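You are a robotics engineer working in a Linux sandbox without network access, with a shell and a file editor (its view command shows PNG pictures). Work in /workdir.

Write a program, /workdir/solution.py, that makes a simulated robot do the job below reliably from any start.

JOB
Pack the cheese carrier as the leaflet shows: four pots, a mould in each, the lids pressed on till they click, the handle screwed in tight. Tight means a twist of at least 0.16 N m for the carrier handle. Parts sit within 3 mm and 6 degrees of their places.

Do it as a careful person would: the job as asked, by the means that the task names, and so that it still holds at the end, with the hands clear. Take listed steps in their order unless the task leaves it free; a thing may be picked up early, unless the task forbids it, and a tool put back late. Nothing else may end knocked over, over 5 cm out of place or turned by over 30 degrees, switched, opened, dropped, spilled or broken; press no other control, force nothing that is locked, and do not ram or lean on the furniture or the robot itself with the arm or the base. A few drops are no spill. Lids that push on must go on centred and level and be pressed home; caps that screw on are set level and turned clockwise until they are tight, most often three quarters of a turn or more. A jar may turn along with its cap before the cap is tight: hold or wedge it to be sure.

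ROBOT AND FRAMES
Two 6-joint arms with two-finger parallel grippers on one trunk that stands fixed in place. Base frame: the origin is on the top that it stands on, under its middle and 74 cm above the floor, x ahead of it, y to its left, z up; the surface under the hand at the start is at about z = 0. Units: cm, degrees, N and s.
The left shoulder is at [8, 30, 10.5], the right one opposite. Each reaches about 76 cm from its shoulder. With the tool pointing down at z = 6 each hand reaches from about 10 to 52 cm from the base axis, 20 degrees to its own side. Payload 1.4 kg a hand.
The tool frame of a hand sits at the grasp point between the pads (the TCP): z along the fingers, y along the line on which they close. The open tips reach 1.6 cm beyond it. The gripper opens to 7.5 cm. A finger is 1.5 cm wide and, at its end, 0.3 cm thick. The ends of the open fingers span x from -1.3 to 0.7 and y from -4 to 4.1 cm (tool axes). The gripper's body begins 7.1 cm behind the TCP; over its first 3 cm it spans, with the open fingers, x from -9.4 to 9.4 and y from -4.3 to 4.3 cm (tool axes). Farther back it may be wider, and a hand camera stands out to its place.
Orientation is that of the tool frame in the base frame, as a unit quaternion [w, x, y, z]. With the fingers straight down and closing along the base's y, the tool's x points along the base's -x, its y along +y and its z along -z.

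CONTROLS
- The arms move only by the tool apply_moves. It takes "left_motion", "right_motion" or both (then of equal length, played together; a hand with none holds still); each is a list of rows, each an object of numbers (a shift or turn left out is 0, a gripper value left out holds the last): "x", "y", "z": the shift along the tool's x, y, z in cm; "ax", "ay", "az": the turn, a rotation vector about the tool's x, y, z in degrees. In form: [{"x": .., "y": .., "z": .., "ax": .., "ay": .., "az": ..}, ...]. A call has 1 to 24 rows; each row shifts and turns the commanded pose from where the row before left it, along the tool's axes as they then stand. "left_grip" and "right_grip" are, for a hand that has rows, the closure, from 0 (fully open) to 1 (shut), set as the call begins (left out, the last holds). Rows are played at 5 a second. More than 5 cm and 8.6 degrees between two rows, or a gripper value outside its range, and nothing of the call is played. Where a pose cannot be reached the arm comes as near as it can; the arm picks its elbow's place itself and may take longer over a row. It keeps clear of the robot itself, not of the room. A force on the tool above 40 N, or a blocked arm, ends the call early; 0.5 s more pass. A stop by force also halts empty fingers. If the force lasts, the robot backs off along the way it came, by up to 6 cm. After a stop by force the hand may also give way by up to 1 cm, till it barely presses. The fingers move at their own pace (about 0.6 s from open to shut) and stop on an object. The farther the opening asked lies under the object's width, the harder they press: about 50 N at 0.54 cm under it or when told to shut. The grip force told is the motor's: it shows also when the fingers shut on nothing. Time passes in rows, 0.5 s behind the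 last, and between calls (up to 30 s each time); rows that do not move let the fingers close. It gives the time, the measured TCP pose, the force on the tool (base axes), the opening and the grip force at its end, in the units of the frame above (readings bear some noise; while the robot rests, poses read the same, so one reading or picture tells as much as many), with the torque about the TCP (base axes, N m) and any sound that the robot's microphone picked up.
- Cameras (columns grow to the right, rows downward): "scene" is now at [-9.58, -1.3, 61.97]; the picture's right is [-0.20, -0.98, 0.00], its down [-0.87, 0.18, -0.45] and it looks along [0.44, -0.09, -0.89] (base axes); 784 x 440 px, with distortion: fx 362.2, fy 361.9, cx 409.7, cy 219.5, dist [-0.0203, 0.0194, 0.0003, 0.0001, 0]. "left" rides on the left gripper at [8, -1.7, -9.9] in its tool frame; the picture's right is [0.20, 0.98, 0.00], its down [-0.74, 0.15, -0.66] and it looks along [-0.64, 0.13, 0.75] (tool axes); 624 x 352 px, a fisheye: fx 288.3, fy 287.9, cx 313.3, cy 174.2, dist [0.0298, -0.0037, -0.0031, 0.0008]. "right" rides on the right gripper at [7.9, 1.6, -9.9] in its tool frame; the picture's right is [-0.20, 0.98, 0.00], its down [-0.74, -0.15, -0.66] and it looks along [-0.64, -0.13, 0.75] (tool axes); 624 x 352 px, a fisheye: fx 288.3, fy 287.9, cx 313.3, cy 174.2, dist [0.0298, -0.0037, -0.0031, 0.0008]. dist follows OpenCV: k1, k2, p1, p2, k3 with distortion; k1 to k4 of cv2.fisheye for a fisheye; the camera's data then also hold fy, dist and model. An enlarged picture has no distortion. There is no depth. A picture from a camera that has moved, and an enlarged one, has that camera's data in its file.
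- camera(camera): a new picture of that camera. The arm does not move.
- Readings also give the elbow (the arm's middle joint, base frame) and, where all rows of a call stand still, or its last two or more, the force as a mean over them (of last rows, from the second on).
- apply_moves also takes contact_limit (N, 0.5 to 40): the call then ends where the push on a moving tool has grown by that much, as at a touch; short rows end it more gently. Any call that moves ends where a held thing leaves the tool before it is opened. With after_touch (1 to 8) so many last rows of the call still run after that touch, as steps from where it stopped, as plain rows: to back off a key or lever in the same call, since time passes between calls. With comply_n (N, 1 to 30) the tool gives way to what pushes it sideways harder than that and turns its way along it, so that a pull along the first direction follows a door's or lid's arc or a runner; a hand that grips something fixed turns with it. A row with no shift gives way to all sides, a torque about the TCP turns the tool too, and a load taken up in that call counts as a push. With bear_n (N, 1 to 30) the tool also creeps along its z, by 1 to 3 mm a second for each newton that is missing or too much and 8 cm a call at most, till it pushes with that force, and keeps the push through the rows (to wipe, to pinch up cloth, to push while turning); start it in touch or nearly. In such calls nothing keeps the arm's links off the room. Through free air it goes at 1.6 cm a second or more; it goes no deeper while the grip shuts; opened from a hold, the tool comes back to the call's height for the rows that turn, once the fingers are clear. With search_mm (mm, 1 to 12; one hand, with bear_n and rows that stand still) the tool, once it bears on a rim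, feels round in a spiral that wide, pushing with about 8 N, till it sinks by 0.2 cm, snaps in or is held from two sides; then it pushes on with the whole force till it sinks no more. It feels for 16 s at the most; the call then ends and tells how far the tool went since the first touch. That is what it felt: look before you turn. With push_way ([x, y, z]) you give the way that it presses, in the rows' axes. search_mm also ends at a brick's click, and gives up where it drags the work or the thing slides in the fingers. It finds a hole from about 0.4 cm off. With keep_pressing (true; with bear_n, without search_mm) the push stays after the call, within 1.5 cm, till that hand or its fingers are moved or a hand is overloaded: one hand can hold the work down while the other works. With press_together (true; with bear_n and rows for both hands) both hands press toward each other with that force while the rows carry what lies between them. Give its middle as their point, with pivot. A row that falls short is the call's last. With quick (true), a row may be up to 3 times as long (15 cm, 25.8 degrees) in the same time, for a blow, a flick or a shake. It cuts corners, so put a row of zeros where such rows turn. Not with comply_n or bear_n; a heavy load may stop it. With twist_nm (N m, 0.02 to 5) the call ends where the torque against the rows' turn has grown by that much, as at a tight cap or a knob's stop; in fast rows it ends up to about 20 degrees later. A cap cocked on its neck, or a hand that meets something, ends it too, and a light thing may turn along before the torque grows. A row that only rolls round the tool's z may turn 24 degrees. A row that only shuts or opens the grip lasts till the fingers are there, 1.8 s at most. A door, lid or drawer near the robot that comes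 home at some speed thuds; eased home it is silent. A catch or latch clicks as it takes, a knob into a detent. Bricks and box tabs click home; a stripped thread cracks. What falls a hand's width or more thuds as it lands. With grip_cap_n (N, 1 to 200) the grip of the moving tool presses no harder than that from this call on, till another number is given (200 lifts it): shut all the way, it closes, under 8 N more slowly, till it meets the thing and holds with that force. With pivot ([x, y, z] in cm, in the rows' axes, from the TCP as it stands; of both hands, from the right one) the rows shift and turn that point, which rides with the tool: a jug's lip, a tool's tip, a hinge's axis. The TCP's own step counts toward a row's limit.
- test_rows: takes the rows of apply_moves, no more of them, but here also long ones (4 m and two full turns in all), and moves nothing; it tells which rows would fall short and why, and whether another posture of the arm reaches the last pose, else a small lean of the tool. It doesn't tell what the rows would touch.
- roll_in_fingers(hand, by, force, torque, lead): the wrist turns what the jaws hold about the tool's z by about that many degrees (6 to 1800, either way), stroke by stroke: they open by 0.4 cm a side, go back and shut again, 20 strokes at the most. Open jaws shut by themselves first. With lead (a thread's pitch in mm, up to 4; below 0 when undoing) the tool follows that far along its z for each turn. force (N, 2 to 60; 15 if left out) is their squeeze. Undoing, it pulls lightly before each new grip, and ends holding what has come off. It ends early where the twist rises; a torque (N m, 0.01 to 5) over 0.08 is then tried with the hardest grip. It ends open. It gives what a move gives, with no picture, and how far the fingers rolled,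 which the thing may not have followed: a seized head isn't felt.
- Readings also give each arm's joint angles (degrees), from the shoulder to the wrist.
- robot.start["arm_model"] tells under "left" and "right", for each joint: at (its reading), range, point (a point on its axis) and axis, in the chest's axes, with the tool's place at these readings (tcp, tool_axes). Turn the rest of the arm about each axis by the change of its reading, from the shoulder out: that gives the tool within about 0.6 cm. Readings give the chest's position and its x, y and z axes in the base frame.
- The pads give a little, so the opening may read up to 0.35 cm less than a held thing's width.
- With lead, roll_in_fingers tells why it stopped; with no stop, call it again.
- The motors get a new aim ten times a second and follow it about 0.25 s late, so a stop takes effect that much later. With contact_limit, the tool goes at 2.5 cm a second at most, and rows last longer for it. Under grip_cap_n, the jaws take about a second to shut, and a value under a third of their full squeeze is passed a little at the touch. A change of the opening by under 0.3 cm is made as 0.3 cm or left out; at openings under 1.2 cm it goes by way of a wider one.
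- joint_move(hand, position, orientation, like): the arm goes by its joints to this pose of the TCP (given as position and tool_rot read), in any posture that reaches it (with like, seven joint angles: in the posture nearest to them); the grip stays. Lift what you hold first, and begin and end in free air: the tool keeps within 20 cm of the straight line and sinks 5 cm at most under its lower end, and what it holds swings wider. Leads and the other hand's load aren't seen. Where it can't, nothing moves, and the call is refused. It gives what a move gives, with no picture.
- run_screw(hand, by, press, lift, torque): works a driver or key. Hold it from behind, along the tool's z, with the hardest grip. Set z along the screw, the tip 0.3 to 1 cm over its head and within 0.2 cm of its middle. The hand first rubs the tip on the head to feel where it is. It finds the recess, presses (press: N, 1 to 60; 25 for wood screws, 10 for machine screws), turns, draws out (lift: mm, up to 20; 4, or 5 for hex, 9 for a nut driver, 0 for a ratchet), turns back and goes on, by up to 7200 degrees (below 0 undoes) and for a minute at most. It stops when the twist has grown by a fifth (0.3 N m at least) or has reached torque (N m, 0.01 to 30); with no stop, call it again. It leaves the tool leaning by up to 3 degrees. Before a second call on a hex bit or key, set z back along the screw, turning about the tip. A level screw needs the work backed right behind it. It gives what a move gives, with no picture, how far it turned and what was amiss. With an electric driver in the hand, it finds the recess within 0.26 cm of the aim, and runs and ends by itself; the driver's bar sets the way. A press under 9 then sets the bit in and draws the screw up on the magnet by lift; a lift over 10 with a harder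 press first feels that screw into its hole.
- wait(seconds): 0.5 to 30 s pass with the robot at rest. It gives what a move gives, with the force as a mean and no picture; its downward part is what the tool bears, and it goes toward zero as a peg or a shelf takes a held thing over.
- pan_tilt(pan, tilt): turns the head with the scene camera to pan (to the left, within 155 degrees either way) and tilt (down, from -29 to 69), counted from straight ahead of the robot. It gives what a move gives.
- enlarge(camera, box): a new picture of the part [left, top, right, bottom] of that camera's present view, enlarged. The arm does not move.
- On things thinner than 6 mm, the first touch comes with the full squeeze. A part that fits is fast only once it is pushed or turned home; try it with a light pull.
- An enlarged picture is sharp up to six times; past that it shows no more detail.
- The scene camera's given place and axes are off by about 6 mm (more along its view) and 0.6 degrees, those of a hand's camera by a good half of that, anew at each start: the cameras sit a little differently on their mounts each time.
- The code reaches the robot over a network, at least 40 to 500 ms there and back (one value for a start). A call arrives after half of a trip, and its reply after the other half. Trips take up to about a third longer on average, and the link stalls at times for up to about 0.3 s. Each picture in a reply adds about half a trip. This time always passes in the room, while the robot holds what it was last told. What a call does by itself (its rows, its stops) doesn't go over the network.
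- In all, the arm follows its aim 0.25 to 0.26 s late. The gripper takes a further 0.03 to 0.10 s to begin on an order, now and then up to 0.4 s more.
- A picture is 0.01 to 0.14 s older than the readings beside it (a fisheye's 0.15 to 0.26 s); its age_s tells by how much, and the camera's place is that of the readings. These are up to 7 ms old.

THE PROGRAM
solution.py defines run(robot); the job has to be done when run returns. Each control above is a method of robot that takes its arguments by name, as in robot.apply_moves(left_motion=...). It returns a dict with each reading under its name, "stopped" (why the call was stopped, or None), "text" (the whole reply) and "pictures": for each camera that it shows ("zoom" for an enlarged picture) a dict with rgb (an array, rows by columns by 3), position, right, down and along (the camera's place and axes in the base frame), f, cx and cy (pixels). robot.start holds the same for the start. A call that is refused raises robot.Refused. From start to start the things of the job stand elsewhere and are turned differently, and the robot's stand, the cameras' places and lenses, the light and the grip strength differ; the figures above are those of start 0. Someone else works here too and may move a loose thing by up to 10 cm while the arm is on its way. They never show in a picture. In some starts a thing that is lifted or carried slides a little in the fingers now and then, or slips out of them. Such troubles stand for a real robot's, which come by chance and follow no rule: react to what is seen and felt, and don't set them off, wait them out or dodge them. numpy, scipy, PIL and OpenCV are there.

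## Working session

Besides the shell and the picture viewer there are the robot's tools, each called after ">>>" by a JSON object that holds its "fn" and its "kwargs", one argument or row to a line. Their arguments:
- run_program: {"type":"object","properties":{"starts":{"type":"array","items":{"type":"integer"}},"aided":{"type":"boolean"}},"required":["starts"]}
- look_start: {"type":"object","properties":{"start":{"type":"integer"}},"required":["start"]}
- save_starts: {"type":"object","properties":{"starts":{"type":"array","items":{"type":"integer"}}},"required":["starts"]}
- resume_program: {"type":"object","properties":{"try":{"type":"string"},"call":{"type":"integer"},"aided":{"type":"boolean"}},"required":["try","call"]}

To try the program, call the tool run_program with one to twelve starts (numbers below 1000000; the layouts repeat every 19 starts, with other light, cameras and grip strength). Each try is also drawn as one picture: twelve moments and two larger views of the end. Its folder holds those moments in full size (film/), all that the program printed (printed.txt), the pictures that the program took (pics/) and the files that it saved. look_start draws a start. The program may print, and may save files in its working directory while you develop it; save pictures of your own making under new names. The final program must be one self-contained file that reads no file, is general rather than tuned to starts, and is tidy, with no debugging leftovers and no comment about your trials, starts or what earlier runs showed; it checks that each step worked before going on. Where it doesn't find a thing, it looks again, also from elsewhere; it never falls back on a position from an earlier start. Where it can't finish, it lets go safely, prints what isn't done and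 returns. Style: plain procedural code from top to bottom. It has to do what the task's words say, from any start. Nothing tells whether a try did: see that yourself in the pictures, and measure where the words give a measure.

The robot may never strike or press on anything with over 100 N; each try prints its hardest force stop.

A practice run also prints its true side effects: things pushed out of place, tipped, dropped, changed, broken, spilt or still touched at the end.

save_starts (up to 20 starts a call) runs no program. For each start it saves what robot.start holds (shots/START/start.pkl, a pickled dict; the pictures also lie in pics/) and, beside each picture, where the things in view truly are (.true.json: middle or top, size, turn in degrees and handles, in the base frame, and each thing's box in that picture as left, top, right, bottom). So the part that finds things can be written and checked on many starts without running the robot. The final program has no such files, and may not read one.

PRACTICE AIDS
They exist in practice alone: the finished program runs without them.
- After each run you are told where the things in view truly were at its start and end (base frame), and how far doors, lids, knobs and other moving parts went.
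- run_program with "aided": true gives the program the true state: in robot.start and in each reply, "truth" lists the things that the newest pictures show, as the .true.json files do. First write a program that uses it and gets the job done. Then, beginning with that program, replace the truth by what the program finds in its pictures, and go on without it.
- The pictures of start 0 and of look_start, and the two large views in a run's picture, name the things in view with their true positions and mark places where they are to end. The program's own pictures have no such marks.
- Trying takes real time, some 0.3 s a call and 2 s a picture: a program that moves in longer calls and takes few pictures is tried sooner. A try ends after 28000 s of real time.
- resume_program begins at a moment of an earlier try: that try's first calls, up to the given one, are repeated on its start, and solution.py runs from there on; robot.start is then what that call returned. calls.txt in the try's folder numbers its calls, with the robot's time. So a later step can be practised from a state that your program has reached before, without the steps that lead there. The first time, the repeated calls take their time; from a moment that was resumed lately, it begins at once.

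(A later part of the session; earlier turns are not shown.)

```bash
cd /workdir; python3 -c "
import json,pickle
import numpy as np
for i in range(19):
    T={}
    seen=set()
    for c in ['scene','left','right']:
        for t in json.load(open(f'shots/{i}/pics/000_{c}.true.json'))['things']:
            k=(t['name'],tuple(t['centre']))
            if k in seen: continue
            seen.add(k); T.setdefault(t['name'],[]).append(t)
    s=pickle.load(open(f'shots/{i}/start.pkl','rb'))
    p=s['pictures']['scene']
    print(i,'cam',p['position'],p['f'],'L',s['left_position'],'R',s['right_position'])
    for n,ts in T.items():
        if n in('cheese carrier','carrier handle'):
            print('   ',n,[(t['centre'],t['yaw'],t['tilt'],t['foot_top_z']) for t in ts])
        elif n=='steel tray': print('   ',n,[(t['centre'][:2],t['yaw']) for t in ts])
        elif n.startswith('cheese'): print('   ',n,[tuple(t['centre'][:2]) for t in ts], set((t['tilt'],t['centre'][2]) for t in ts))
        else: print('   OTHER',[{k:v for k,v in t.items() if k!='box'} for t in ts])
"

```

```text
0 cam [-9.58 -1.3  61.97] 362.2 L [39.22, 29.7, 11.57] R [39.67, -29.7, 12.28]
    cheese carrier [([33.4, -6.1, 1.9], -95.0, 0, [0.0, 3.8])]
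    cheese pot [(38.1, 39.3), (37.4, 29.5), (36.5, 22.6), (35.7, 14.3)] {(0, 3.1)}
    cheese mould [(39.8, -20.9), (39.8, -29.3), (39.8, -37.7), (39.8, -46.1)] {(0, 3.2)}
    cheese lid [(31.3, -20.9), (31.3, -29.3), (31.3, -37.7), (31.3, -46.0)] {(0, 1.7)}
    carrier handle [([24.8, -45.3, 2.0], 51.0, 89, [0.3, 3.8])]
    steel tray [([36.9, 26.8], -96.0), ([31.8, -33.5], -90.0)]
1 cam [-8.59 -0.64 62.86] 302.0 L [39.86, 29.64, 10.96] R [39.54, -29.64, 11.99]
    cheese carrier [([35.1, 4.4, 1.9], -92.0, 0, [0.0, 3.8])]
    cheese pot [(40.7, 43.5), (39.1, 35.7), (39.1, 27.3), (39.1, 18.9)] {(0, 3.1)}
    cheese mould [(39.8, -10.9), (39.8, -19.3), (39.8, -27.7), (39.8, -36.1)] {(0, 3.2)}
    cheese lid [(31.3, -10.9), (31.3, -19.3), (31.3, -27.7), (31.3, -36.1)] {(0, 1.7)}
    carrier handle [([21.3, -37.2, 2.0], 167.0, 89, [0.4, 3.6])]
    steel tray [([39.1, 31.5], -90.0), ([31.8, -23.5], -90.0)]
2 cam [-9.51 -3.83 62.96] 283.3 L [39.75, 29.7, 10.92] R [18.77, -62.94, 11.69]
    cheese carrier [([34.3, -15.4, 1.9], -91.0, 0, [0.0, 3.8])]
    cheese pot [(39.1, 24.1), (37.7, 15.6), (39.1, 7.3), (39.1, -1.1)] {(0, 3.1)}
    cheese mould [(39.8, -30.9), (39.8, -39.3), (39.8, -47.7), (39.8, -56.1)] {(0, 3.2)}
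    cheese lid [(31.3, -30.9), (31.3, -39.3), (25.4, -48.0), (31.3, -56.1)] {(0, 1.7)}
    carrier handle [([3.5, -49.6, 1.5], -100.0, 89, [-0.1, 3.0])]
   OTHER [{'name': 'blue t-shirt', 'centre': [56.9, 21.6, 3.3], 'corners': [[51.2, 15.3, 1.9], [64.0, 12.8, 0.6], [60.4, 29.1, 0.3], [49.8, 30.2, 0.5]], 'top_z': 11.4, 'own_corners': [[50.4, 21.4, 0.1], [55.8, 21.0, 0.1], [60.5, 11.8, 0.1], [51.6, 28.9, 0.1]], 'lies_open': 0.18, 'neck': [63.6, 20.5, 0.2]}]
    steel tray [([39.1, 11.5], -90.0)]
3 cam [-7.84  1.31 63.94] 296.3 L [39.6, 29.67, 11.02] R [39.73, -29.68, 11.85]
    cheese carrier [([33.7, 4.2, 1.9], -96.0, 0, [0.0, 3.8])]
    cheese pot [(33.1, 48.3), (34.3, 40.0), (35.5, 31.7), (36.6, 23.4)] {(0, 3.1)}
    cheese mould [(39.8, -10.9), (39.8, -19.3), (38.1, -27.2), (39.8, -36.1)] {(0, 3.2)}
    cheese lid [(31.3, -10.9), (31.3, -19.3), (28.0, -27.0), (31.3, -36.1)] {(0, 1.7)}
    carrier handle [([23.4, -34.3, 2.1], 87.0, 89, [0.5, 3.6])]
    steel tray [([34.9, 35.9], -82.0), ([31.8, -23.5], -90.0)]
4 cam [-9.47 -3.1  62.62] 304.3 L [39.8, 29.67, 11.87] R [18.67, -62.82, 12.09]
    cheese carrier [([32.3, -16.0, 1.9], -90.0, 0, [0.0, 3.8])]
    cheese pot [(37.9, 25.1), (39.1, 15.7), (39.1, 7.3), (39.1, -1.1)] {(0, 3.1)}
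    cheese mould [(39.8, -30.9), (39.8, -39.3), (39.8, -47.7), (39.8, -56.1)] {(0, 3.2)}
    cheese lid [(31.3, -30.9), (25.0, -39.5), (31.3, -47.7), (31.3, -56.1)] {(0, 1.7)}
    carrier handle [([10.5, -48.3, 1.5], -115.0, 89, [-0.1, 3.0])]
   OTHER [{'name': 'blue t-shirt', 'centre': [56.9, 21.6, 3.3], 'corners': [[51.2, 15.3, 1.9], [64.0, 12.8, 0.6], [60.4, 29.1, 0.3], [49.8, 30.2, 0.5]], 'top_z': 11.4, 'own_corners': [[50.4, 21.4, 0.1], [55.8, 21.0, 0.1], [60.5, 11.8, 0.1], [51.6, 28.9, 0.1]], 'lies_open': 0.18, 'neck': [63.6, 20.5, 0.2]}]
    steel tray [([39.1, 11.5], -90.0)]
5 cam [-8.430e+00 -6.000e-02  6.301e+01] 282.8 L [39.64, 29.68, 11.34] R [39.71, -29.67, 11.81]
    cheese carrier [([32.3, -1.0, 1.9], -90.0, 0, [0.0, 3.8])]
    cheese pot [(39.1, 39.1), (39.1, 30.7), (39.1, 22.3), (39.1, 13.9)] {(0, 3.1)}
    cheese mould [(39.8, -15.9), (39.8, -24.3), (39.8, -32.7), (39.8, -41.1)] {(0, 3.2)}
    cheese lid [(31.3, -15.9), (31.3, -24.3), (31.3, -32.7), (31.3, -41.1)] {(0, 1.7)}
    carrier handle [([22.7, -38.2, 2.1], 100.0, 89, [0.5, 3.6])]
    steel tray [([39.1, 26.5], -90.0), ([31.8, -28.5], -90.0)]
6 cam [-8.08  0.28 63.46] 367.3 L [39.87, 29.7, 11.47] R [39.56, -29.55, 12.32]
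    cheese carrier [([33.7, 4.4, 1.9], -92.0, 0, [0.0, 3.8])]
    cheese pot [(39.1, 44.1), (39.1, 35.7), (39.1, 27.3), (39.1, 18.9)] {(0, 3.1)}
    cheese mould [(39.8, -10.9), (39.8, -19.3), (39.8, -27.7), (39.8, -36.1)] {(0, 3.2)}
    cheese lid [(31.3, -10.9), (31.3, -19.3), (31.3, -27.7), (31.3, -36.1)] {(0, 1.7)}
    carrier handle [([25.0, -38.1, 2.0], -21.0, 90, [0.5, 3.5])]
    steel tray [([39.1, 31.5], -90.0), ([31.8, -23.5], -90.0)]
7 cam [-7.650e+00  3.000e-02  6.291e+01] 359.2 L [39.68, 29.64, 11.39] R [39.52, -29.64, 12.23]
    cheese carrier [([32.3, 4.0, 1.9], -90.0, 0, [0.0, 3.8])]
    cheese pot [(39.1, 44.1), (39.1, 35.7), (37.8, 26.9), (39.1, 18.9)] {(0, 3.1)}
    cheese mould [(39.8, -10.9), (39.8, -19.3), (39.8, -27.7), (39.8, -36.1)] {(0, 3.2)}
    cheese lid [(31.3, -10.9), (31.3, -19.3), (31.3, -27.7), (31.3, -36.1)] {(0, 1.7)}
    carrier handle [([23.7, -25.1, 2.1], -97.0, 89, [0.5, 3.6])]
    steel tray [([39.1, 31.5], -90.0), ([31.8, -23.5], -90.0)]
8 cam [-7.92 -0.85 63.74] 281.3 L [39.49, 29.66, 11.06] R [39.74, -29.68, 11.84]
    cheese carrier [([32.3, 4.0, 1.9], -90.0, 0, [0.0, 3.8])]
    cheese pot [(39.1, 44.1), (39.1, 35.7), (39.1, 27.3), (39.1, 18.9)] {(0, 3.1)}
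    cheese mould [(39.8, -10.9), (39.8, -19.3), (39.8, -27.7), (39.8, -36.1)] {(0, 3.2)}
    cheese lid [(31.3, -10.9), (31.3, -19.3), (31.3, -27.7), (31.3, -36.1)] {(0, 1.7)}
    carrier handle [([22.5, -37.2, 2.1], 173.0, 89, [0.5, 3.6])]
    steel tray [([39.1, 31.5], -90.0), ([31.8, -23.5], -90.0)]
9 cam [-8.17  0.25 63.34] 320.8 L [39.79, 29.63, 11.47] R [39.62, -29.69, 12.35]
    cheese carrier [([32.3, 4.0, 1.9], -90.0, 0, [0.0, 3.8])]
    cheese pot [(39.1, 44.1), (39.1, 35.7), (39.1, 27.3), (39.1, 18.9)] {(0, 3.1)}
    cheese mould [(39.8, -10.9), (39.8, -19.3), (39.8, -27.7), (39.8, -36.1)] {(0, 3.2)}
    cheese lid [(31.3, -10.9), (31.3, -19.3), (31.3, -27.7), (31.3, -36.1)] {(0, 1.7)}
    carrier handle [([22.1, -34.4, 2.1], -85.0, 89, [0.5, 3.6])]
    steel tray [([39.1, 31.5], -90.0), ([31.8, -23.5], -90.0)]
10 cam [-7.75 -0.34 63.93] 295.4 L [39.65, 29.65, 12.36] R [39.86, -29.62, 12.74]
    cheese carrier [([34.9, 4.7, 1.9], -91.0, 0, [0.0, 3.8])]
    cheese pot [(37.1, 45.0), (39.1, 35.7), (39.1, 27.3), (39.1, 18.9)] {(0, 3.1)}
    cheese mould [(39.8, -10.9), (39.8, -19.3), (39.8, -27.7), (39.8, -36.1)] {(0, 3.2)}
    cheese lid [(31.3, -10.9), (31.3, -19.3), (31.3, -27.7), (31.3, -36.1)] {(0, 1.7)}
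    carrier handle [([23.1, -33.4, 2.0], -108.0, 89, [0.3, 3.8])]
    steel tray [([39.1, 31.5], -90.0), ([31.8, -23.5], -90.0)]
11 cam [-7.96 -2.36 64.11] 321.7 L [39.75, 29.67, 10.14] R [39.75, -29.65, 11.79]
    cheese carrier [([32.7, -5.9, 1.9], -91.0, 0, [0.0, 3.8])]
    cheese pot [(37.8, 33.4), (39.1, 25.7), (39.1, 17.3), (39.1, 8.9)] {(0, 3.1)}
    cheese mould [(39.8, -20.9), (39.8, -29.3), (39.8, -37.7), (39.8, -46.1)] {(0, 3.2)}
    cheese lid [(31.3, -20.9), (31.3, -29.3), (31.3, -37.7), (31.3, -46.1)] {(0, 1.7)}
    carrier handle [([9.8, -46.7, 1.5], -100.0, 89, [-0.1, 3.0])]
    steel tray [([39.1, 21.5], -90.0), ([31.8, -33.5], -90.0)]
12 cam [-8.65 -2.65 63.31] 304.7 L [39.73, 29.7, 12.72] R [39.92, -29.68, 12.56]
    cheese carrier [([32.3, -6.0, 1.9], -90.0, 0, [0.0, 3.8])]
    cheese pot [(39.1, 34.1), (39.1, 25.7), (39.1, 17.3), (39.1, 8.9)] {(0, 3.1)}
    cheese mould [(39.8, -20.9), (39.8, -29.3), (39.8, -37.7), (38.4, -46.1)] {(0, 3.2)}
    cheese lid [(31.3, -20.9), (31.3, -29.3), (31.3, -37.7), (31.3, -46.1)] {(0, 1.7)}
    carrier handle [([13.6, -41.1, 1.5], -146.0, 89, [-0.1, 3.0])]
    steel tray [([39.1, 21.5], -90.0), ([31.8, -33.5], -90.0)]
13 cam [-10.06   1.1   61.55] 268.1 L [39.78, 29.64, 10.93] R [39.79, -29.73, 11.76]
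    cheese carrier [([32.3, 4.0, 1.9], -90.0, 0, [0.0, 3.8])]
    cheese pot [(36.4, 47.8), (36.6, 39.4), (36.7, 31.0), (36.9, 22.6)] {(0, 3.1)}
    cheese mould [(39.8, -10.9), (39.8, -19.3), (39.8, -27.7), (39.8, -36.1)] {(0, 3.2)}
    cheese lid [(31.3, -10.9), (31.3, -19.3), (31.3, -27.7), (31.3, -36.1)] {(0, 1.7)}
    carrier handle [([18.0, -26.7, 1.9], 179.0, 85, [-0.1, 3.8])]
    steel tray [([36.6, 35.2], -89.0), ([31.8, -23.5], -90.0)]
14 cam [-8.14  0.87 63.43] 354.0 L [39.38, 29.66, 11.13] R [39.75, -29.64, 11.87]
    cheese carrier [([34.0, 4.4, 1.9], -90.0, 0, [0.0, 3.8])]
    cheese pot [(39.1, 44.1), (39.1, 35.7), (38.2, 26.3), (39.1, 18.9)] {(0, 3.1)}
    cheese mould [(39.8, -10.9), (39.8, -19.3), (39.8, -27.7), (39.8, -36.1)] {(0, 3.2)}
    cheese lid [(31.3, -10.9), (31.3, -19.3), (32.7, -28.3), (31.3, -36.1)] {(0, 1.7)}
    carrier handle [([17.8, -25.4, 1.8], -122.0, 85, [-0.3, 4.0])]
    steel tray [([39.1, 31.5], -90.0), ([31.8, -23.5], -90.0)]
15 cam [-8.630e+00 -1.000e-02  6.277e+01] 340.0 L [39.68, 29.63, 10.97] R [39.8, -29.68, 11.79]
    cheese carrier [([32.5, 4.1, 1.9], -95.0, 0, [0.0, 3.8])]
    cheese pot [(34.2, 48.0), (35.1, 39.7), (36.1, 31.3), (37.0, 23.0)] {(0, 3.1)}
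    cheese mould [(39.8, -10.9), (39.8, -19.3), (39.8, -27.7), (39.8, -36.1)] {(0, 3.2)}
    cheese lid [(31.3, -10.9), (31.3, -19.3), (31.3, -27.7), (31.3, -36.1)] {(0, 1.7)}
    carrier handle [([18.2, -34.2, 1.9], 103.0, 85, [-0.3, 4.0])]
    steel tray [([35.6, 35.5], -84.0), ([31.8, -23.5], -90.0)]
16 cam [-8.49  0.84 62.99] 387.9 L [39.58, 29.62, 10.99] R [39.73, -29.69, 11.79]
    cheese carrier [([32.3, 4.0, 1.9], -90.0, 0, [0.0, 3.8])]
    cheese pot [(39.1, 44.1), (39.1, 35.7), (39.1, 27.3), (39.1, 18.9)] {(0, 3.1)}
    cheese mould [(39.8, -10.9), (39.8, -19.3), (41.4, -28.6), (39.8, -36.1)] {(0, 3.2)}
    cheese lid [(31.3, -10.9), (31.3, -19.3), (31.3, -27.7), (31.3, -36.1)] {(0, 1.7)}
    carrier handle [([23.3, -38.1, 2.1], -8.0, 91, [0.6, 3.7])]
    steel tray [([39.1, 31.5], -90.0), ([31.8, -23.5], -90.0)]
17 cam [-9.59  1.   61.92] 382.7 L [39.74, 29.63, 11.02] R [39.71, -29.66, 11.87]
    cheese carrier [([32.9, 3.5, 1.9], -93.0, 0, [0.0, 3.8])]
    cheese pot [(38.1, 45.1), (39.1, 35.7), (37.9, 27.7), (39.1, 18.9)] {(0, 3.1)}
    cheese mould [(39.8, -10.9), (39.8, -19.3), (39.8, -27.7), (40.6, -37.3)] {(0, 3.2)}
    cheese lid [(31.3, -10.9), (31.3, -19.3), (31.3, -27.7), (31.3, -36.1)] {(0, 1.7)}
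    carrier handle [([23.8, -33.4, 2.1], -75.0, 89, [0.5, 3.6])]
    steel tray [([39.1, 31.5], -90.0), ([31.8, -23.5], -90.0)]
18 cam [-8.87 -3.68 63.59] 380.3 L [39.87, 29.65, 10.9] R [18.73, -62.9, 11.68]
    cheese carrier [([32.3, -16.0, 1.9], -90.0, 0, [0.0, 3.8])]
    cheese pot [(37.1, 23.6), (39.1, 15.7), (39.1, 7.3), (39.1, -1.1)] {(0, 3.1)}
    cheese mould [(39.8, -30.9), (39.8, -39.3), (39.8, -47.7), (39.8, -56.1)] {(0, 3.2)}
    cheese lid [(31.3, -30.9), (31.3, -39.3), (25.4, -48.2), (31.3, -56.1)] {(0, 1.7)}
    carrier handle [([4.6, -49.6, 1.5], -125.0, 89, [-0.1, 3.0])]
   OTHER [{'name': 'blue t-shirt', 'centre': [56.9, 21.6, 3.3], 'corners': [[51.2, 15.3, 1.9], [64.0, 12.8, 0.6], [60.4, 29.1, 0.3], [49.8, 30.2, 0.5]], 'top_z': 11.4, 'own_corners': [[50.4, 21.4, 0.1], [55.8, 21.0, 0.1], [60.5, 11.8, 0.1], [51.6, 28.9, 0.1]], 'lies_open': 0.18, 'neck': [63.6, 20.5, 0.2]}]
    steel tray [([39.1, 11.5], -90.0)]
```

View /workdir/runs/002_start2/pics/000_scene.png

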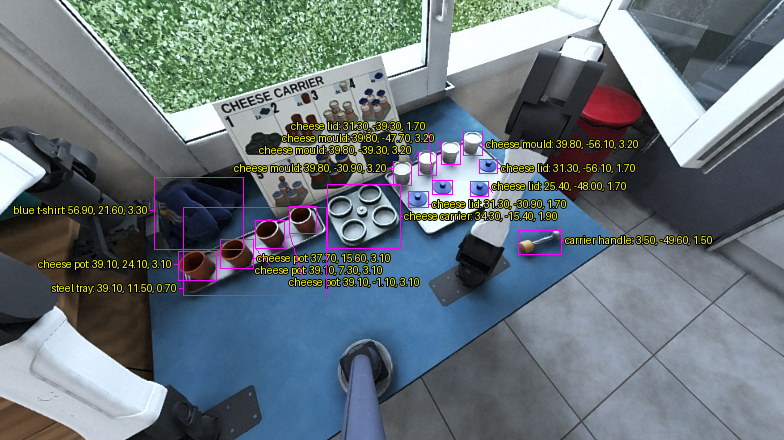

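```bash
cd /workdir; cat > solution.py <<'EOF'
import numpy as np
def run(robot):
    print([m for m in dir(robot) if not m.startswith('_')])
    for box in ([315,10,565,190],[320,30,440,110],[430,35,560,115],[320,100,440,180],[420,105,540,185],[365,180,470,275],[470,170,570,260],[210,150,380,220],[620,240,700,310]):
        r=robot.enlarge(camera='scene',box=box)
        p=r['pictures']['zoom']
        print({a:(b if a!='rgb' else b.shape) for a,b in p.items()})
    print(r['text'])
    print(r.get('truth'))
EOF
```

```text
(no output)
```

>>> {"fn": "run_program", "kwargs": {
  "starts": [16],
  "aided": true
}}

```text
start 16: the program ran to its end; ended at 1 s after 9 calls; force stops 0; side effects: none; picture: runs/003_start16/film.png
truly, at the start (base frame, cm): cheese carrier middle [32.3, 4.0, 1.9], turned -90.0 degrees; cheese pot middle [39.1, 44.1, 3.1], turned -90.0 degrees; cheese mould middle [39.8, -10.9, 3.2], turned -90.0 degrees; cheese pot middle [39.1, 35.7, 3.1], turned -90.0 degrees; cheese mould middle [39.8, -19.3, 3.2], turned -90.0 degrees; cheese pot middle [39.1, 27.3, 3.1], turned -90.0 degrees; cheese mould middle [41.4, -28.6, 3.2], turned -15.0 degrees; cheese pot middle [39.1, 18.9, 3.1], turned -90.0 degrees; cheese mould middle [39.8, -36.1, 3.2], turned -90.0 degrees; cheese lid middle [31.3, -10.9, 1.7], turned -90.0 degrees; cheese lid middle [31.3, -19.3, 1.7], turned -90.0 degrees; cheese lid middle [31.3, -27.7, 1.7], turned -90.0 degrees; cheese lid middle [31.3, -36.1, 1.7], turned -90.0 degrees; carrier handle middle [23.3, -38.1, 2.1], turned -8.0 degrees; steel tray middle [39.1, 31.5, 0.7], turned -90.0 degrees; steel tray middle [31.8, -23.5, 0.7], turned -90.0 degrees
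truly, at the end (base frame, cm): cheese carrier middle [32.3, 4.0, 1.9], turned -90.0 degrees; cheese pot middle [39.1, 44.1, 3.1], turned -90.0 degrees; cheese mould middle [39.8, -10.9, 3.2], turned -90.0 degrees; cheese pot middle [39.1, 35.7, 3.1], turned -90.0 degrees; cheese mould middle [39.8, -19.3, 3.2], turned -90.0 degrees; cheese pot middle [39.1, 27.3, 3.1], turned -90.0 degrees; cheese mould middle [41.4, -28.6, 3.2], turned -15.0 degrees; cheese pot middle [39.1, 18.9, 3.1], turned -90.0 degrees; cheese mould middle [39.8, -36.1, 3.2], turned -90.0 degrees; cheese lid middle [31.3, -10.9, 1.7], turned -90.0 degrees; cheese lid middle [31.3, -19.3, 1.7], turned -90.0 degrees; cheese lid middle [31.3, -27.7, 1.7], turned -90.0 degrees; cheese lid middle [31.3, -36.1, 1.7], turned -90.0 degrees; carrier handle middle [23.3, -38.1, 2.1], turned -8.0 degrees; steel tray middle [39.1, 31.5, 0.7], turned -90.0 degrees; steel tray middle [31.8, -23.5, 0.7], turned -90.0 degrees
 ,  0.0642, -0.8184]), 'f': 1779.4, 'cx': 920.1, 'cy': 380.8, 'age_s': 0.037, 'rgb': (443, 784, 3)}
{'position': array([-8.49,  0.84, 62.99]), 'right': array([ 0.1117, -0.9937,  0.    ]), 'down': array([-0.8133, -0.0914, -0.5746]), 'along': array([ 0.571 ,  0.0642, -0.8184]), 'f': 2441.6, 'cx': -1190.9, 'cy': -129.4, 'age_s': 0.027, 'rgb': (443, 784, 3)}
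6.29 times; it has an f, cx and cy of its own
[{'name': 'cheese carrier', 'centre': [32.3, 4.0, 1.9], 'size': [16.4, 16.4, 3.8], 'yaw': -90.0, 'tilt': 0, 'foot_top_z': [0.0, 3.8]}, {'name': 'cheese pot', 'centre': [39.1, 44.1, 3.1], 'size': [5.4, 5.3, 5.0], 'yaw': -90.0, 'tilt': 0, 'foot_top_z': [0.6, 5.6]}, {'name': 'cheese mould', 'centre': [39.8, -10.9, 3.2], 'size': [5.4, 5.3, 5.2], 'yaw': -90.0, 'tilt': 0, 'foot_top_z': [0.6, 5.8]}, {'name': 'cheese pot', 'centre': [39.1, 35.7, 3.1], 'size': [5.4, 5.3, 5.0], 'yaw': -90.0, 'tilt': 0, 'foot_top_z': [0.6, 5.6]}, {'name': 'cheese mould', 'centre': [39.8, -19.3, 3.2], 'size': [5.4, 5.3, 5.2], 'yaw': -90.0, 'tilt': 0, 'foot_top_z': [0.6, 5.8]}, {'name': 'cheese pot', 'centre': [39.1, 27.3, 3.1], 'size': [5.4, 5.3, 5.0], 'yaw': -90.0, 'tilt': 0, 'foot_top_z': [0.6, 5.6]}, {'name': 'cheese mould', 'centre': [41.4, -28.6, 3.2], 'size': [5.4, 5.3, 5.2], 'yaw': -15.0, 'tilt': 0, 'foot_top_z': [0.6, 5.8]}, {'name': 'cheese pot', 'centre': [39.1, 18.9, 3.1], 'size': [5.4, 5.3, 5.0], 'yaw': -90.0, 'tilt': 0, 'foot_top_z': [0.6, 5.6]}, {'name': 'cheese mould', 'centre': [39.8, -36.1, 3.2], 'size': [5.4, 5.3, 5.2], 'yaw': -90.0, 'tilt': 0, 'foot_top_z': [0.6, 5.8]}, {'name': 'cheese lid', 'centre': [31.3, -10.9, 1.7], 'size': [5.5, 5.5, 2.2], 'yaw': -90.0, 'tilt': 0, 'foot_top_z': [0.6, 2.8]}, {'name': 'cheese lid', 'centre': [31.3, -19.3, 1.7], 'size': [5.5, 5.5, 2.2], 'yaw': -90.0, 'tilt': 0, 'foot_top_z': [0.6, 2.8]}, {'name': 'cheese lid', 'centre': [31.3, -27.7, 1.7], 'size': [5.5, 5.5, 2.2], 'yaw': -90.0, 'tilt': 0, 'foot_top_z': [0.6, 2.8]}, {'name': 'cheese lid', 'centre': [31.3, -36.1, 1.7], 'size': [5.5, 5.5, 2.2], 'yaw': -90.0, 'tilt': 0, 'foot_top_z': [0.6, 2.8]}, {'name': 'carrier handle', 'centre': [23.3, -38.1, 2.1],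 'size': [3.0, 3.0, 10.5], 'yaw': -8.0, 'tilt': 91, 'foot_top_z': [0.6, 3.7]}, {'name': 'steel tray', 'centre': [39.1, 31.5, 0.7], 'size': [33.5, 10.0, 1.4], 'yaw': -90.0, 'tilt': 0, 'foot_top_z': [0.0, 1.4]}, {'name': 'steel tray', 'centre': [31.8, -23.5, 0.7], 'size': [33.5, 24.5, 1.4], 'yaw': -90.0, 'tilt': 0, 'foot_top_z': [0.0, 1.4]}]
```

```bash
cd /workdir; ls -R runs/003_start16; head -c 1500 runs/003_start16/printed.txt; cat runs/003_start16/calls.txt; python3 -c "
import cv2,glob,numpy as np
f=sorted(glob.glob('runs/003_start16/pics/*zoom.png'))
ims=[cv2.resize(cv2.imread(x),(784,443)) if 0 else cv2.imread(x) for x in f]
print([i.shape for i in ims])
def pad(i): 
    o=np.zeros((600,784,3),np.uint8); o[:i.shape[0],:i.shape[1]]=i[:600,:784]; return o
ims=[pad(i) for i in ims]
cv2.imwrite('pics/a.png',np.vstack([np.hstack(ims[1:3]),np.hstack(ims[3:5])]))
cv2.imwrite('pics/b.png',np.vstack([np.hstack(ims[5:7]),np.hstack(ims[7:9])]))
"
```

```text
runs/003_start16:
calls.txt
film
film.png
pics
printed.txt
solution.py

runs/003_start16/film:
00_0s.png
01_0s.png
02_0s.png
03_0s.png
04_0s.png
05_0s.png
06_1s.png
07_1s.png
08_1s.png
09_1s.png
10_1s.png
11_1s.png

runs/003_start16/pics:
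000_left.json
000_left.png
000_right.json
000_right.png
000_scene.json
000_scene.png
001_zoom.json
001_zoom.png
002_zoom.json
002_zoom.png
003_zoom.json
003_zoom.png
004_zoom.json
004_zoom.png
005_zoom.json
005_zoom.png
006_zoom.json
006_zoom.png
007_zoom.json
007_zoom.png
008_zoom.json
008_zoom.png
009_zoom.json
009_zoom.png
['Refused', 'start']
{'position': array([-8.49,  0.84, 62.99]), 'right': array([ 0.1117, -0.9937,  0.    ]), 'down': array([-0.8133, -0.0914, -0.5746]), 'along': array([ 0.571 ,  0.0642, -0.8184]), 'f': 948.2, 'cx': 317.5, 'cy': 515.4, 'age_s': 0.051, 'rgb': (443, 784, 3)}
{'position': array([-8.49,  0.84, 62.99]), 'right': array([ 0.1117, -0.9937,  0.    ]), 'down': array([-0.8133, -0.0914, -0.5746]), 'along': array([ 0.571 ,  0.0642, -0.8184]), 'f': 2129.7, 'cx': 555.8, 'cy': 1046.0, 'age_s': 0.051, 'rgb': (443, 784, 3)}
{'position': array([-8.49,  0.84, 62.99]), 'right': array([ 0.1117, -0.9937,  0.    ]), 'down': array([-0.8133, -0.0914, -0.5746]), 'along': array([ 0.571 ,  0.0642, -0.8184]), 'f': 2127.5, 'cx': -77.9, 'cy': 1018.0, 'age_s': 0.018, 'rgb': (443, 784, 3)}
{'position': array([-8.49,  0.84, 62.99]), 'right': array([ 0.1117, -0.9937,  0.    ]), 'down': array([-0.8133, -0.0914, -0.5746]), 'along': array([ 0.571 ,  0.0642, -0.8184]), 'f': 2140.9, 'cx': 556.4, 'cy': 661.7, 'age_s': 0.042, 'rgb': (443, 784, 3)}
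{'position': array([-8.49,  0.84, 62.99]), 'right': array([ 0.1117, -0.9937,  0.    ]), 'down': array([-0.8133, -0.0914, -0.5746]), 'along': array([ 0.571 ,  0.0642, -0.8184]), 'f': 2136.4, 'cx': 3.4, 'cy': 633.4, 'age_s': 0.032, 'rgb': (443, 784, 3)}
{'position': array([-8.49,  0.84, 62.99]), 'right': array([ 0.1117, -0.9937,  0.    ]), 'down': array([-0.8133, -0.0914, -0.5746]), 'along': array([ 0.571 ,  0.0642, -0.8184]), 'f': 1807.9, 'cx': 355.4, 'cy': 11 0.1 s enlarge
2 0.2 s enlarge
3 0.3 s enlarge
4 0.3 s enlarge
5 0.4 s enlarge
6 0.5 s enlarge
7 0.6 s enlarge
8 0.7 s enlarge
9 0.8 s enlarge
[(443, 784, 3), (443, 784, 3), (443, 784, 3), (443, 784, 3), (443, 784, 3), (443, 784, 3), (443, 784, 3), (443, 784, 3), (443, 784, 3)]
```

View /workdir/pics/a.png

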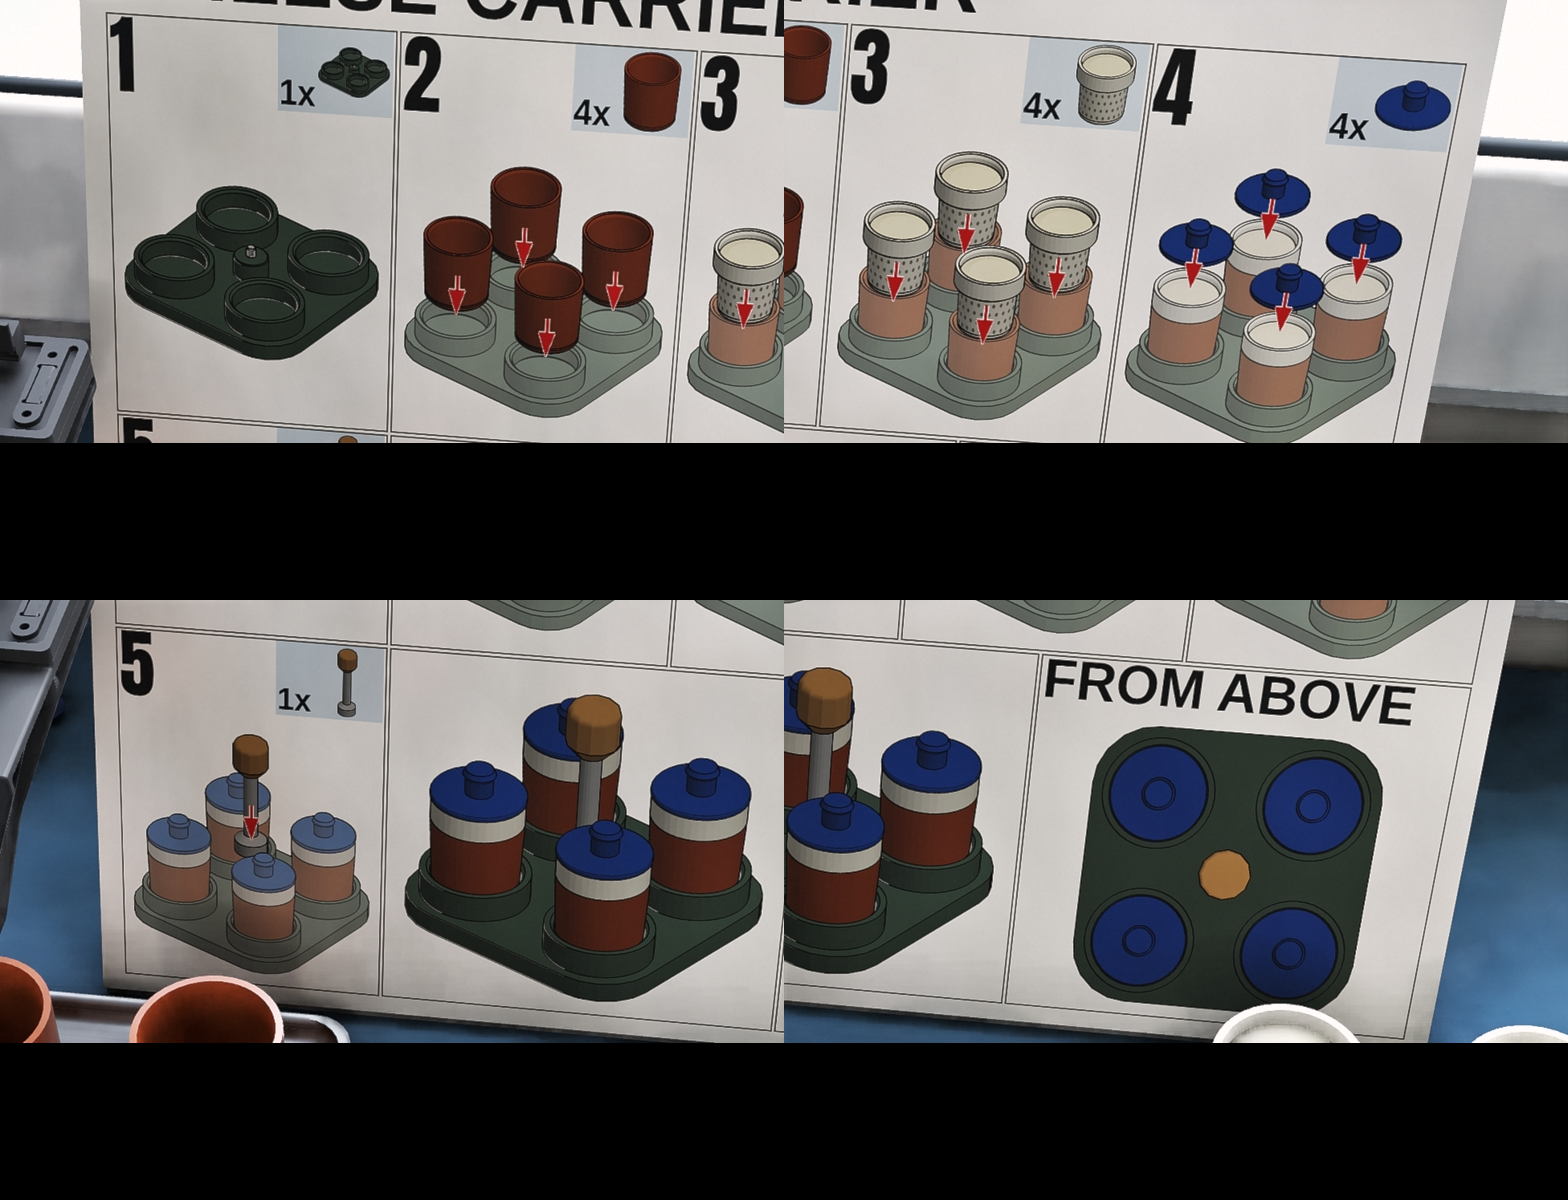

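View /workdir/pics/b.png

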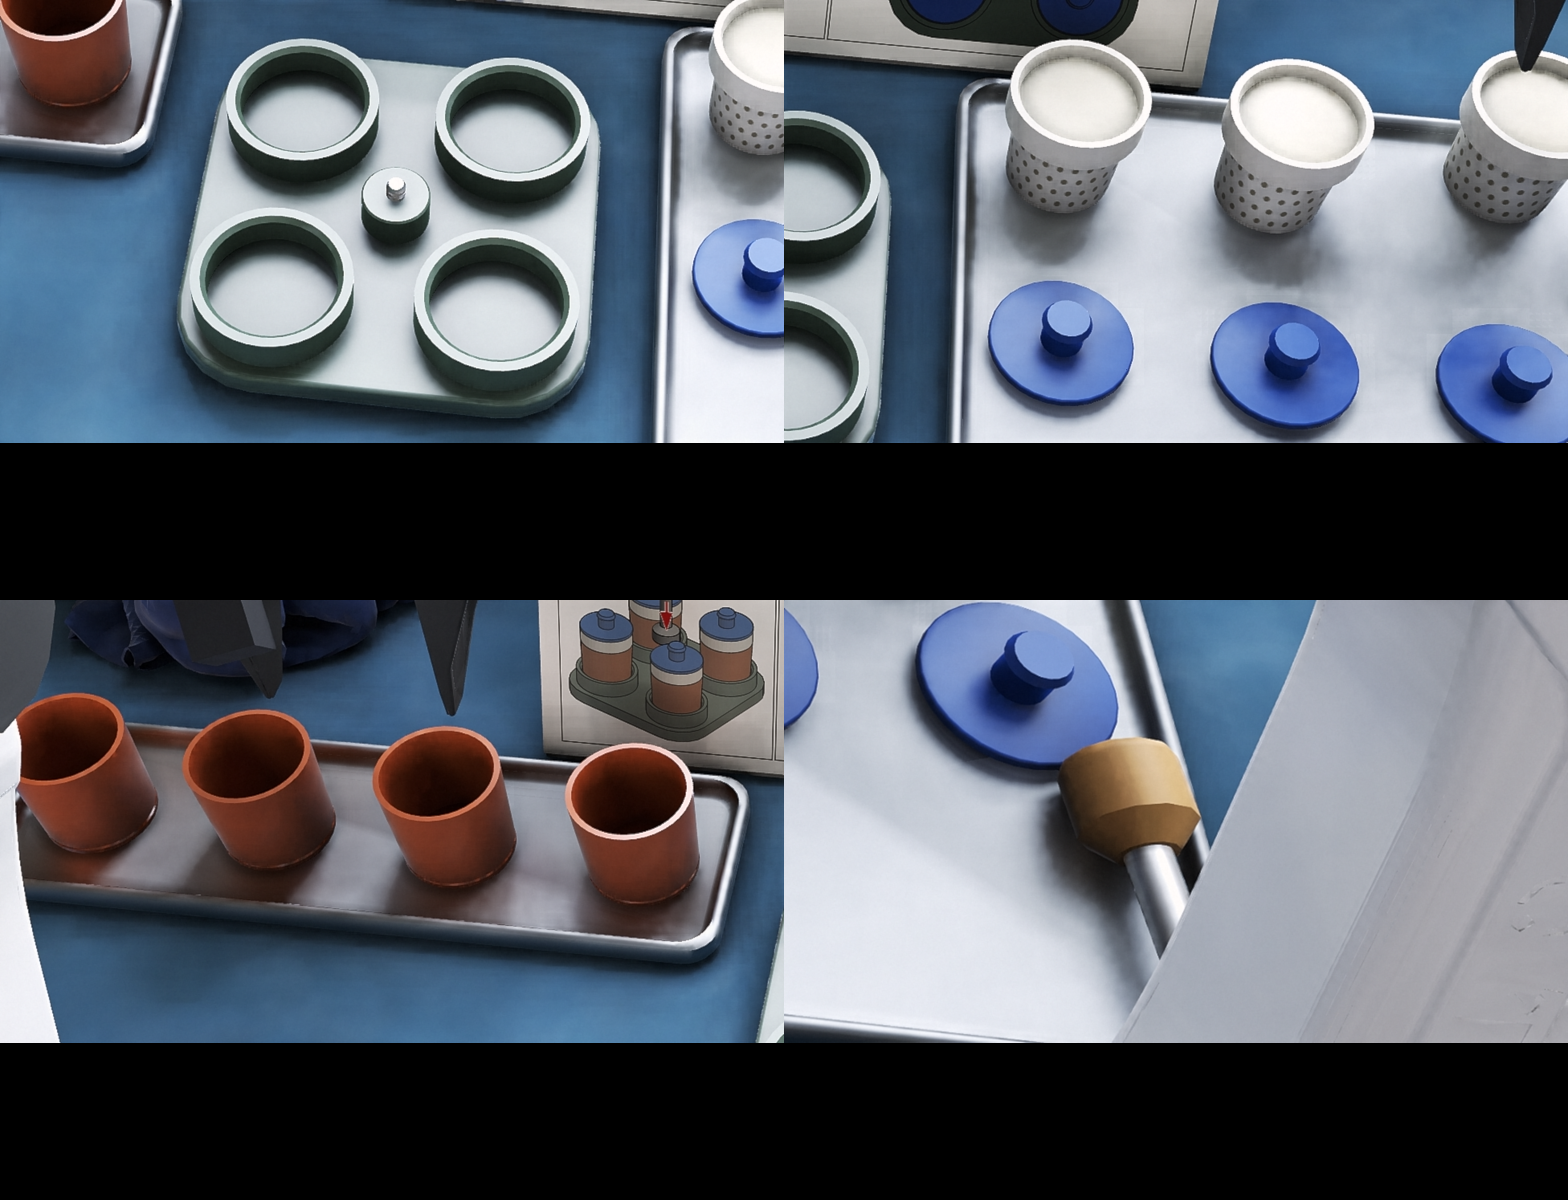

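View /workdir/runs/003_start16/film.png

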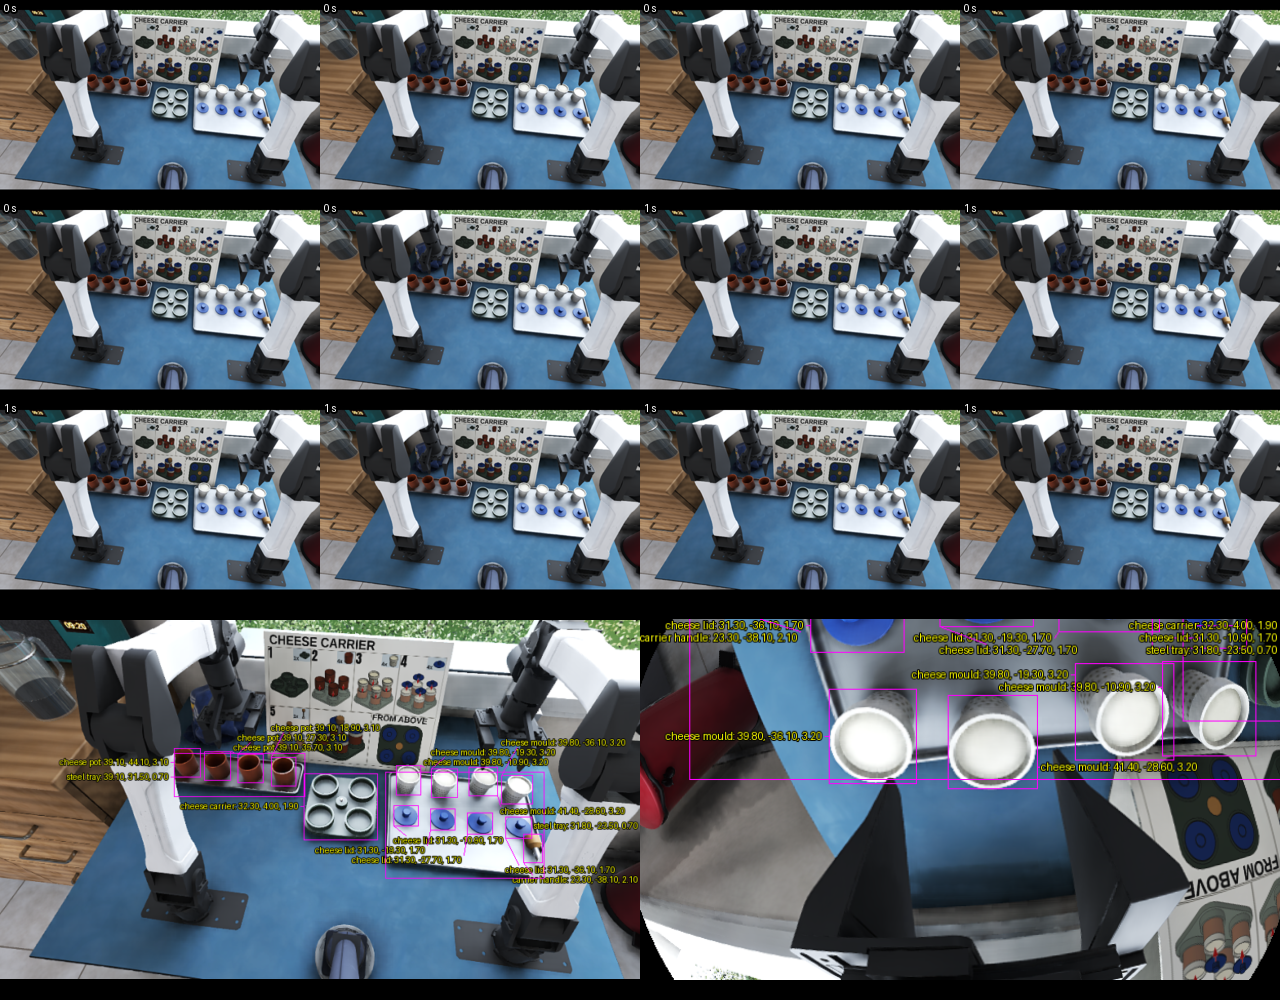

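```bash
cd /workdir; cat > solution.py <<'EOF'
import numpy as np, time
def run(robot):
    def show(tag,r):
        print(tag, r.get('clock'), r.get('left_position'), r.get('left_tool_rot'), r.get('left_contact_force'), r.get('left_joint angles'), list(r['pictures']), r['stopped'], 'wall',round(time.time()-t0,1))
    t0=time.time()
    r=robot.apply_moves(left_motion=[{'z':-2.0}]*4)
    print(r['text']); print(list(r)); show('up8',r)
    for i in range(2):
        r=robot.apply_moves(left_motion=[{'z':0.0}]); show('zero',r)
    for i in range(4):
        r=robot.apply_moves(left_motion=[{'y':0.2}]); show('y.2',r)
    for i in range(4):
        r=robot.apply_moves(left_motion=[{'y':-0.2}]); show('y-.2',r)
    for i in range(4):
        r=robot.apply_moves(left_motion=[{'x':0.2}]); show('x.2',r)
    for i in range(4):
        r=robot.apply_moves(left_motion=[{'x':-0.2}]); show('x-.2',r)
    r=robot.wait(seconds=1); show('wait',r); print(r['text'])
    r=robot.test_rows(left_motion=[{'y':-30.0},{'y':-30.0}]); print(r)
    r=robot.camera(camera='left'); print(r['text']); print(list(r))
    r=robot.pan_tilt(pan=0,tilt=55); print(r['text']); show('pan',r)
    r=robot.joint_move(hand='left',position=[30,15,16],orientation=[0,0,1,0]); print(r['text']); show('jm',r)
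    r=robot.joint_move(hand='left',position=[30,14.5,16],orientation=[0,0,1,0]); show('jm',r)
    r=robot.joint_move(hand='left',position=[30,14,16],orientation=[0,0,1,0]); show('jm',r)
    r=robot.apply_moves(left_motion=[{'z':0.0}]*3,left_grip=1); show('shut',r); print(r['text'])
    r=robot.enlarge(camera='left',box=[200,100,420,260]); print(r['text']); print({a:(b if a!='rgb' else b.shape) for a,b in r['pictures']['zoom'].items()})
EOF
```

```text
(no output)
```

>>> {"fn": "run_program", "kwargs": {
  "starts": [16]
}}

```text
start 16: the program ran to its end; ended at 22 s after 28 calls; force stops 0; side effects: none; picture: runs/004_start16/film.png
truly, at the start (base frame, cm): cheese carrier middle [32.3, 4.0, 1.9], turned -90.0 degrees; cheese pot middle [39.1, 44.1, 3.1], turned -90.0 degrees; cheese mould middle [39.8, -10.9, 3.2], turned -90.0 degrees; cheese pot middle [39.1, 35.7, 3.1], turned -90.0 degrees; cheese mould middle [39.8, -19.3, 3.2], turned -90.0 degrees; cheese pot middle [39.1, 27.3, 3.1], turned -90.0 degrees; cheese mould middle [41.4, -28.6, 3.2], turned -15.0 degrees; cheese pot middle [39.1, 18.9, 3.1], turned -90.0 degrees; cheese mould middle [39.8, -36.1, 3.2], turned -90.0 degrees; cheese lid middle [31.3, -10.9, 1.7], turned -90.0 degrees; cheese lid middle [31.3, -19.3, 1.7], turned -90.0 degrees; cheese lid middle [31.3, -27.7, 1.7], turned -90.0 degrees; cheese lid middle [31.3, -36.1, 1.7], turned -90.0 degrees; carrier handle middle [23.3, -38.1, 2.1], turned -8.0 degrees; steel tray middle [39.1, 31.5, 0.7], turned -90.0 degrees; steel tray middle [31.8, -23.5, 0.7], turned -90.0 degrees
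truly, at the end (base frame, cm): cheese carrier middle [32.3, 4.0, 1.9], turned -90.0 degrees; cheese pot middle [39.1, 44.1, 3.1], turned -90.0 degrees; cheese mould middle [39.8, -10.9, 3.2], turned -90.0 degrees; cheese pot middle [39.1, 35.7, 3.1], turned -90.0 degrees; cheese mould middle [39.8, -19.3, 3.2], turned -90.0 degrees; cheese pot middle [39.1, 27.3, 3.1], turned -90.0 degrees; cheese mould middle [41.4, -28.6, 3.2], turned -15.0 degrees; cheese pot middle [39.1, 18.9, 3.1], turned -90.0 degrees; cheese mould middle [39.8, -36.1, 3.2], turned -90.0 degrees; cheese lid middle [31.3, -10.9, 1.7], turned -90.0 degrees; cheese lid middle [31.3, -19.3, 1.7], turned -90.0 degrees; cheese lid middle [31.3, -27.7, 1.7], turned -90.0 degrees; cheese lid middle [31.3, -36.1, 1.7], turned -90.0 degrees; carrier handle middle [23.3, -38.1, 2.1], turned -8.0 degrees; steel tray middle [31.8, -23.5, 0.7], turned -90.0 degrees; steel tray middle [39.1, 31.5, 0.7], turned -90.0 degrees
.3, -1.0, 0.1] [0.3, 26.5, 0.0, 67.3, 87.5, 89.7, 0.4] [] None wall 24.1
clock: 18.7
left_position: [30.3, 14.84, 15.99]
left_tool_rot: [0.002, 0.001, 1.0, -0.006]
left_contact_force: [0.4, 0.6, 0.2]
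left_torque: [-0.02, 0.02, -0.02]
left_grip_width: 7.51
left_gripper_force: 0.0
left_joint angles: [27.6, 11.5, 0.0, 83.9, 84.1, 89.5, 27.5]
left_elbow: [12.41, 26.61, 36.41]
right_position: [39.74, -29.7, 11.79]
right_tool_rot: [-0.018, 0.003, 1.0, 0.002]
right_contact_force: [0.7, 0.0, -0.3]
right_torque: [0.01, -0.03, -0.02]
right_grip_width: 7.51
right_gripper_force: 0.2
right_joint angles: [0.3, 26.7, 0.0, 73.6, 81.8, 89.8, 0.7]
right_elbow: [19.91, -29.89, 34.11]
chest position: [0.01, 0.01, 10.49]
chest axes: [[1.0, 0.0, 0.0], [0.0, 1.0, 0.0], [0.0, 0.0, 1.0]]
head pan, tilt: [0.0, 54.9]
jm 18.7 [30.3, 14.84, 15.99] [0.002, 0.001, 1.0, -0.006] [0.4, 0.6, 0.2] [27.6, 11.5, 0.0, 83.9, 84.1, 89.5, 27.5] [] None wall 25.6
jm 19.5 [29.94, 14.54, 15.96] [-0.002, 0.0, 1.0, -0.004] [-0.6, 1.1, 0.4] [28.3, 11.5, 0.0, 84.0, 84.4, 89.5, 28.4] [] None wall 27.1
jm 20.2 [29.97, 14.0, 15.99] [0.0, 0.0, 1.0, -0.005] [-1.0, 0.7, 0.1] [29.1, 12.0, 0.0, 83.3, 84.4, 89.4, 29.1] [] None wall 28.4
shut 21.8 [29.97, 13.99, 16.04] [0.001, 0.002, 1.0, -0.001] [-1.1, 0.7, 0.3] [29.4, 12.2, 0.0, 83.0, 84.7, 89.9, 29.2] [] None wall 30.5
clock: 21.8
left_position: [29.97, 13.99, 16.04]
left_tool_rot: [0.001, 0.002, 1.0, -0.001]
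left_contact_force: [-1.1, 0.7, 0.3]
left_mean force: [-0.76, 0.79, -0.87]
left_torque: [-0.04, 0.01, -0.04]
left_grip_width: 0.0
left_gripper_force: 43.9
left_joint angles: [29.4, 12.2, 0.0, 83.0, 84.7, 89.9, 29.2]
left_elbow: [12.59, 26.31, 36.31]
right_position: [39.73, -29.68, 11.78]
right_tool_rot: [-0.019, 0.003, 1.0, 0.002]
right_contact_force: [0.5, -0.1, 0.6]
right_mean force: [0.0, -0.06, 0.05]
right_torque: [-0.01, 0.0, 0.01]
right_grip_width: 7.51
right_gripper_force: 0.1
right_joint angles: [0.4, 26.7, 0.0, 73.6, 81.8, 89.8, 0.7]
right_elbow: [19.91, -29.89, 34.11]
left joints allow a turn about the tool's z of: [150.0, -90.0]
chest position: [0.01, 0.01, 10.49]
chest axes: [[1.0, 0.0, 0.0], [0.0, 1.0, 0.0], [0.0, 0.0, 1.0]]
head pan, tilt: [0.0, 54.9]
2.63 times; it has an f, cx and cy of its own
{'position': array([22.01, 12.47, 26.01]), 'right': array([-0.2013,  0.9795, -0.0024]), 'down': array([0.7376, 0.1532, 0.6576]), 'along': array([ 0.6445,  0.1306, -0.7533]), 'f': 758.7, 'cx': 322.2, 'cy': 294.5, 'age_s': 0.235, 'rgb': (624, 624, 3)}
```

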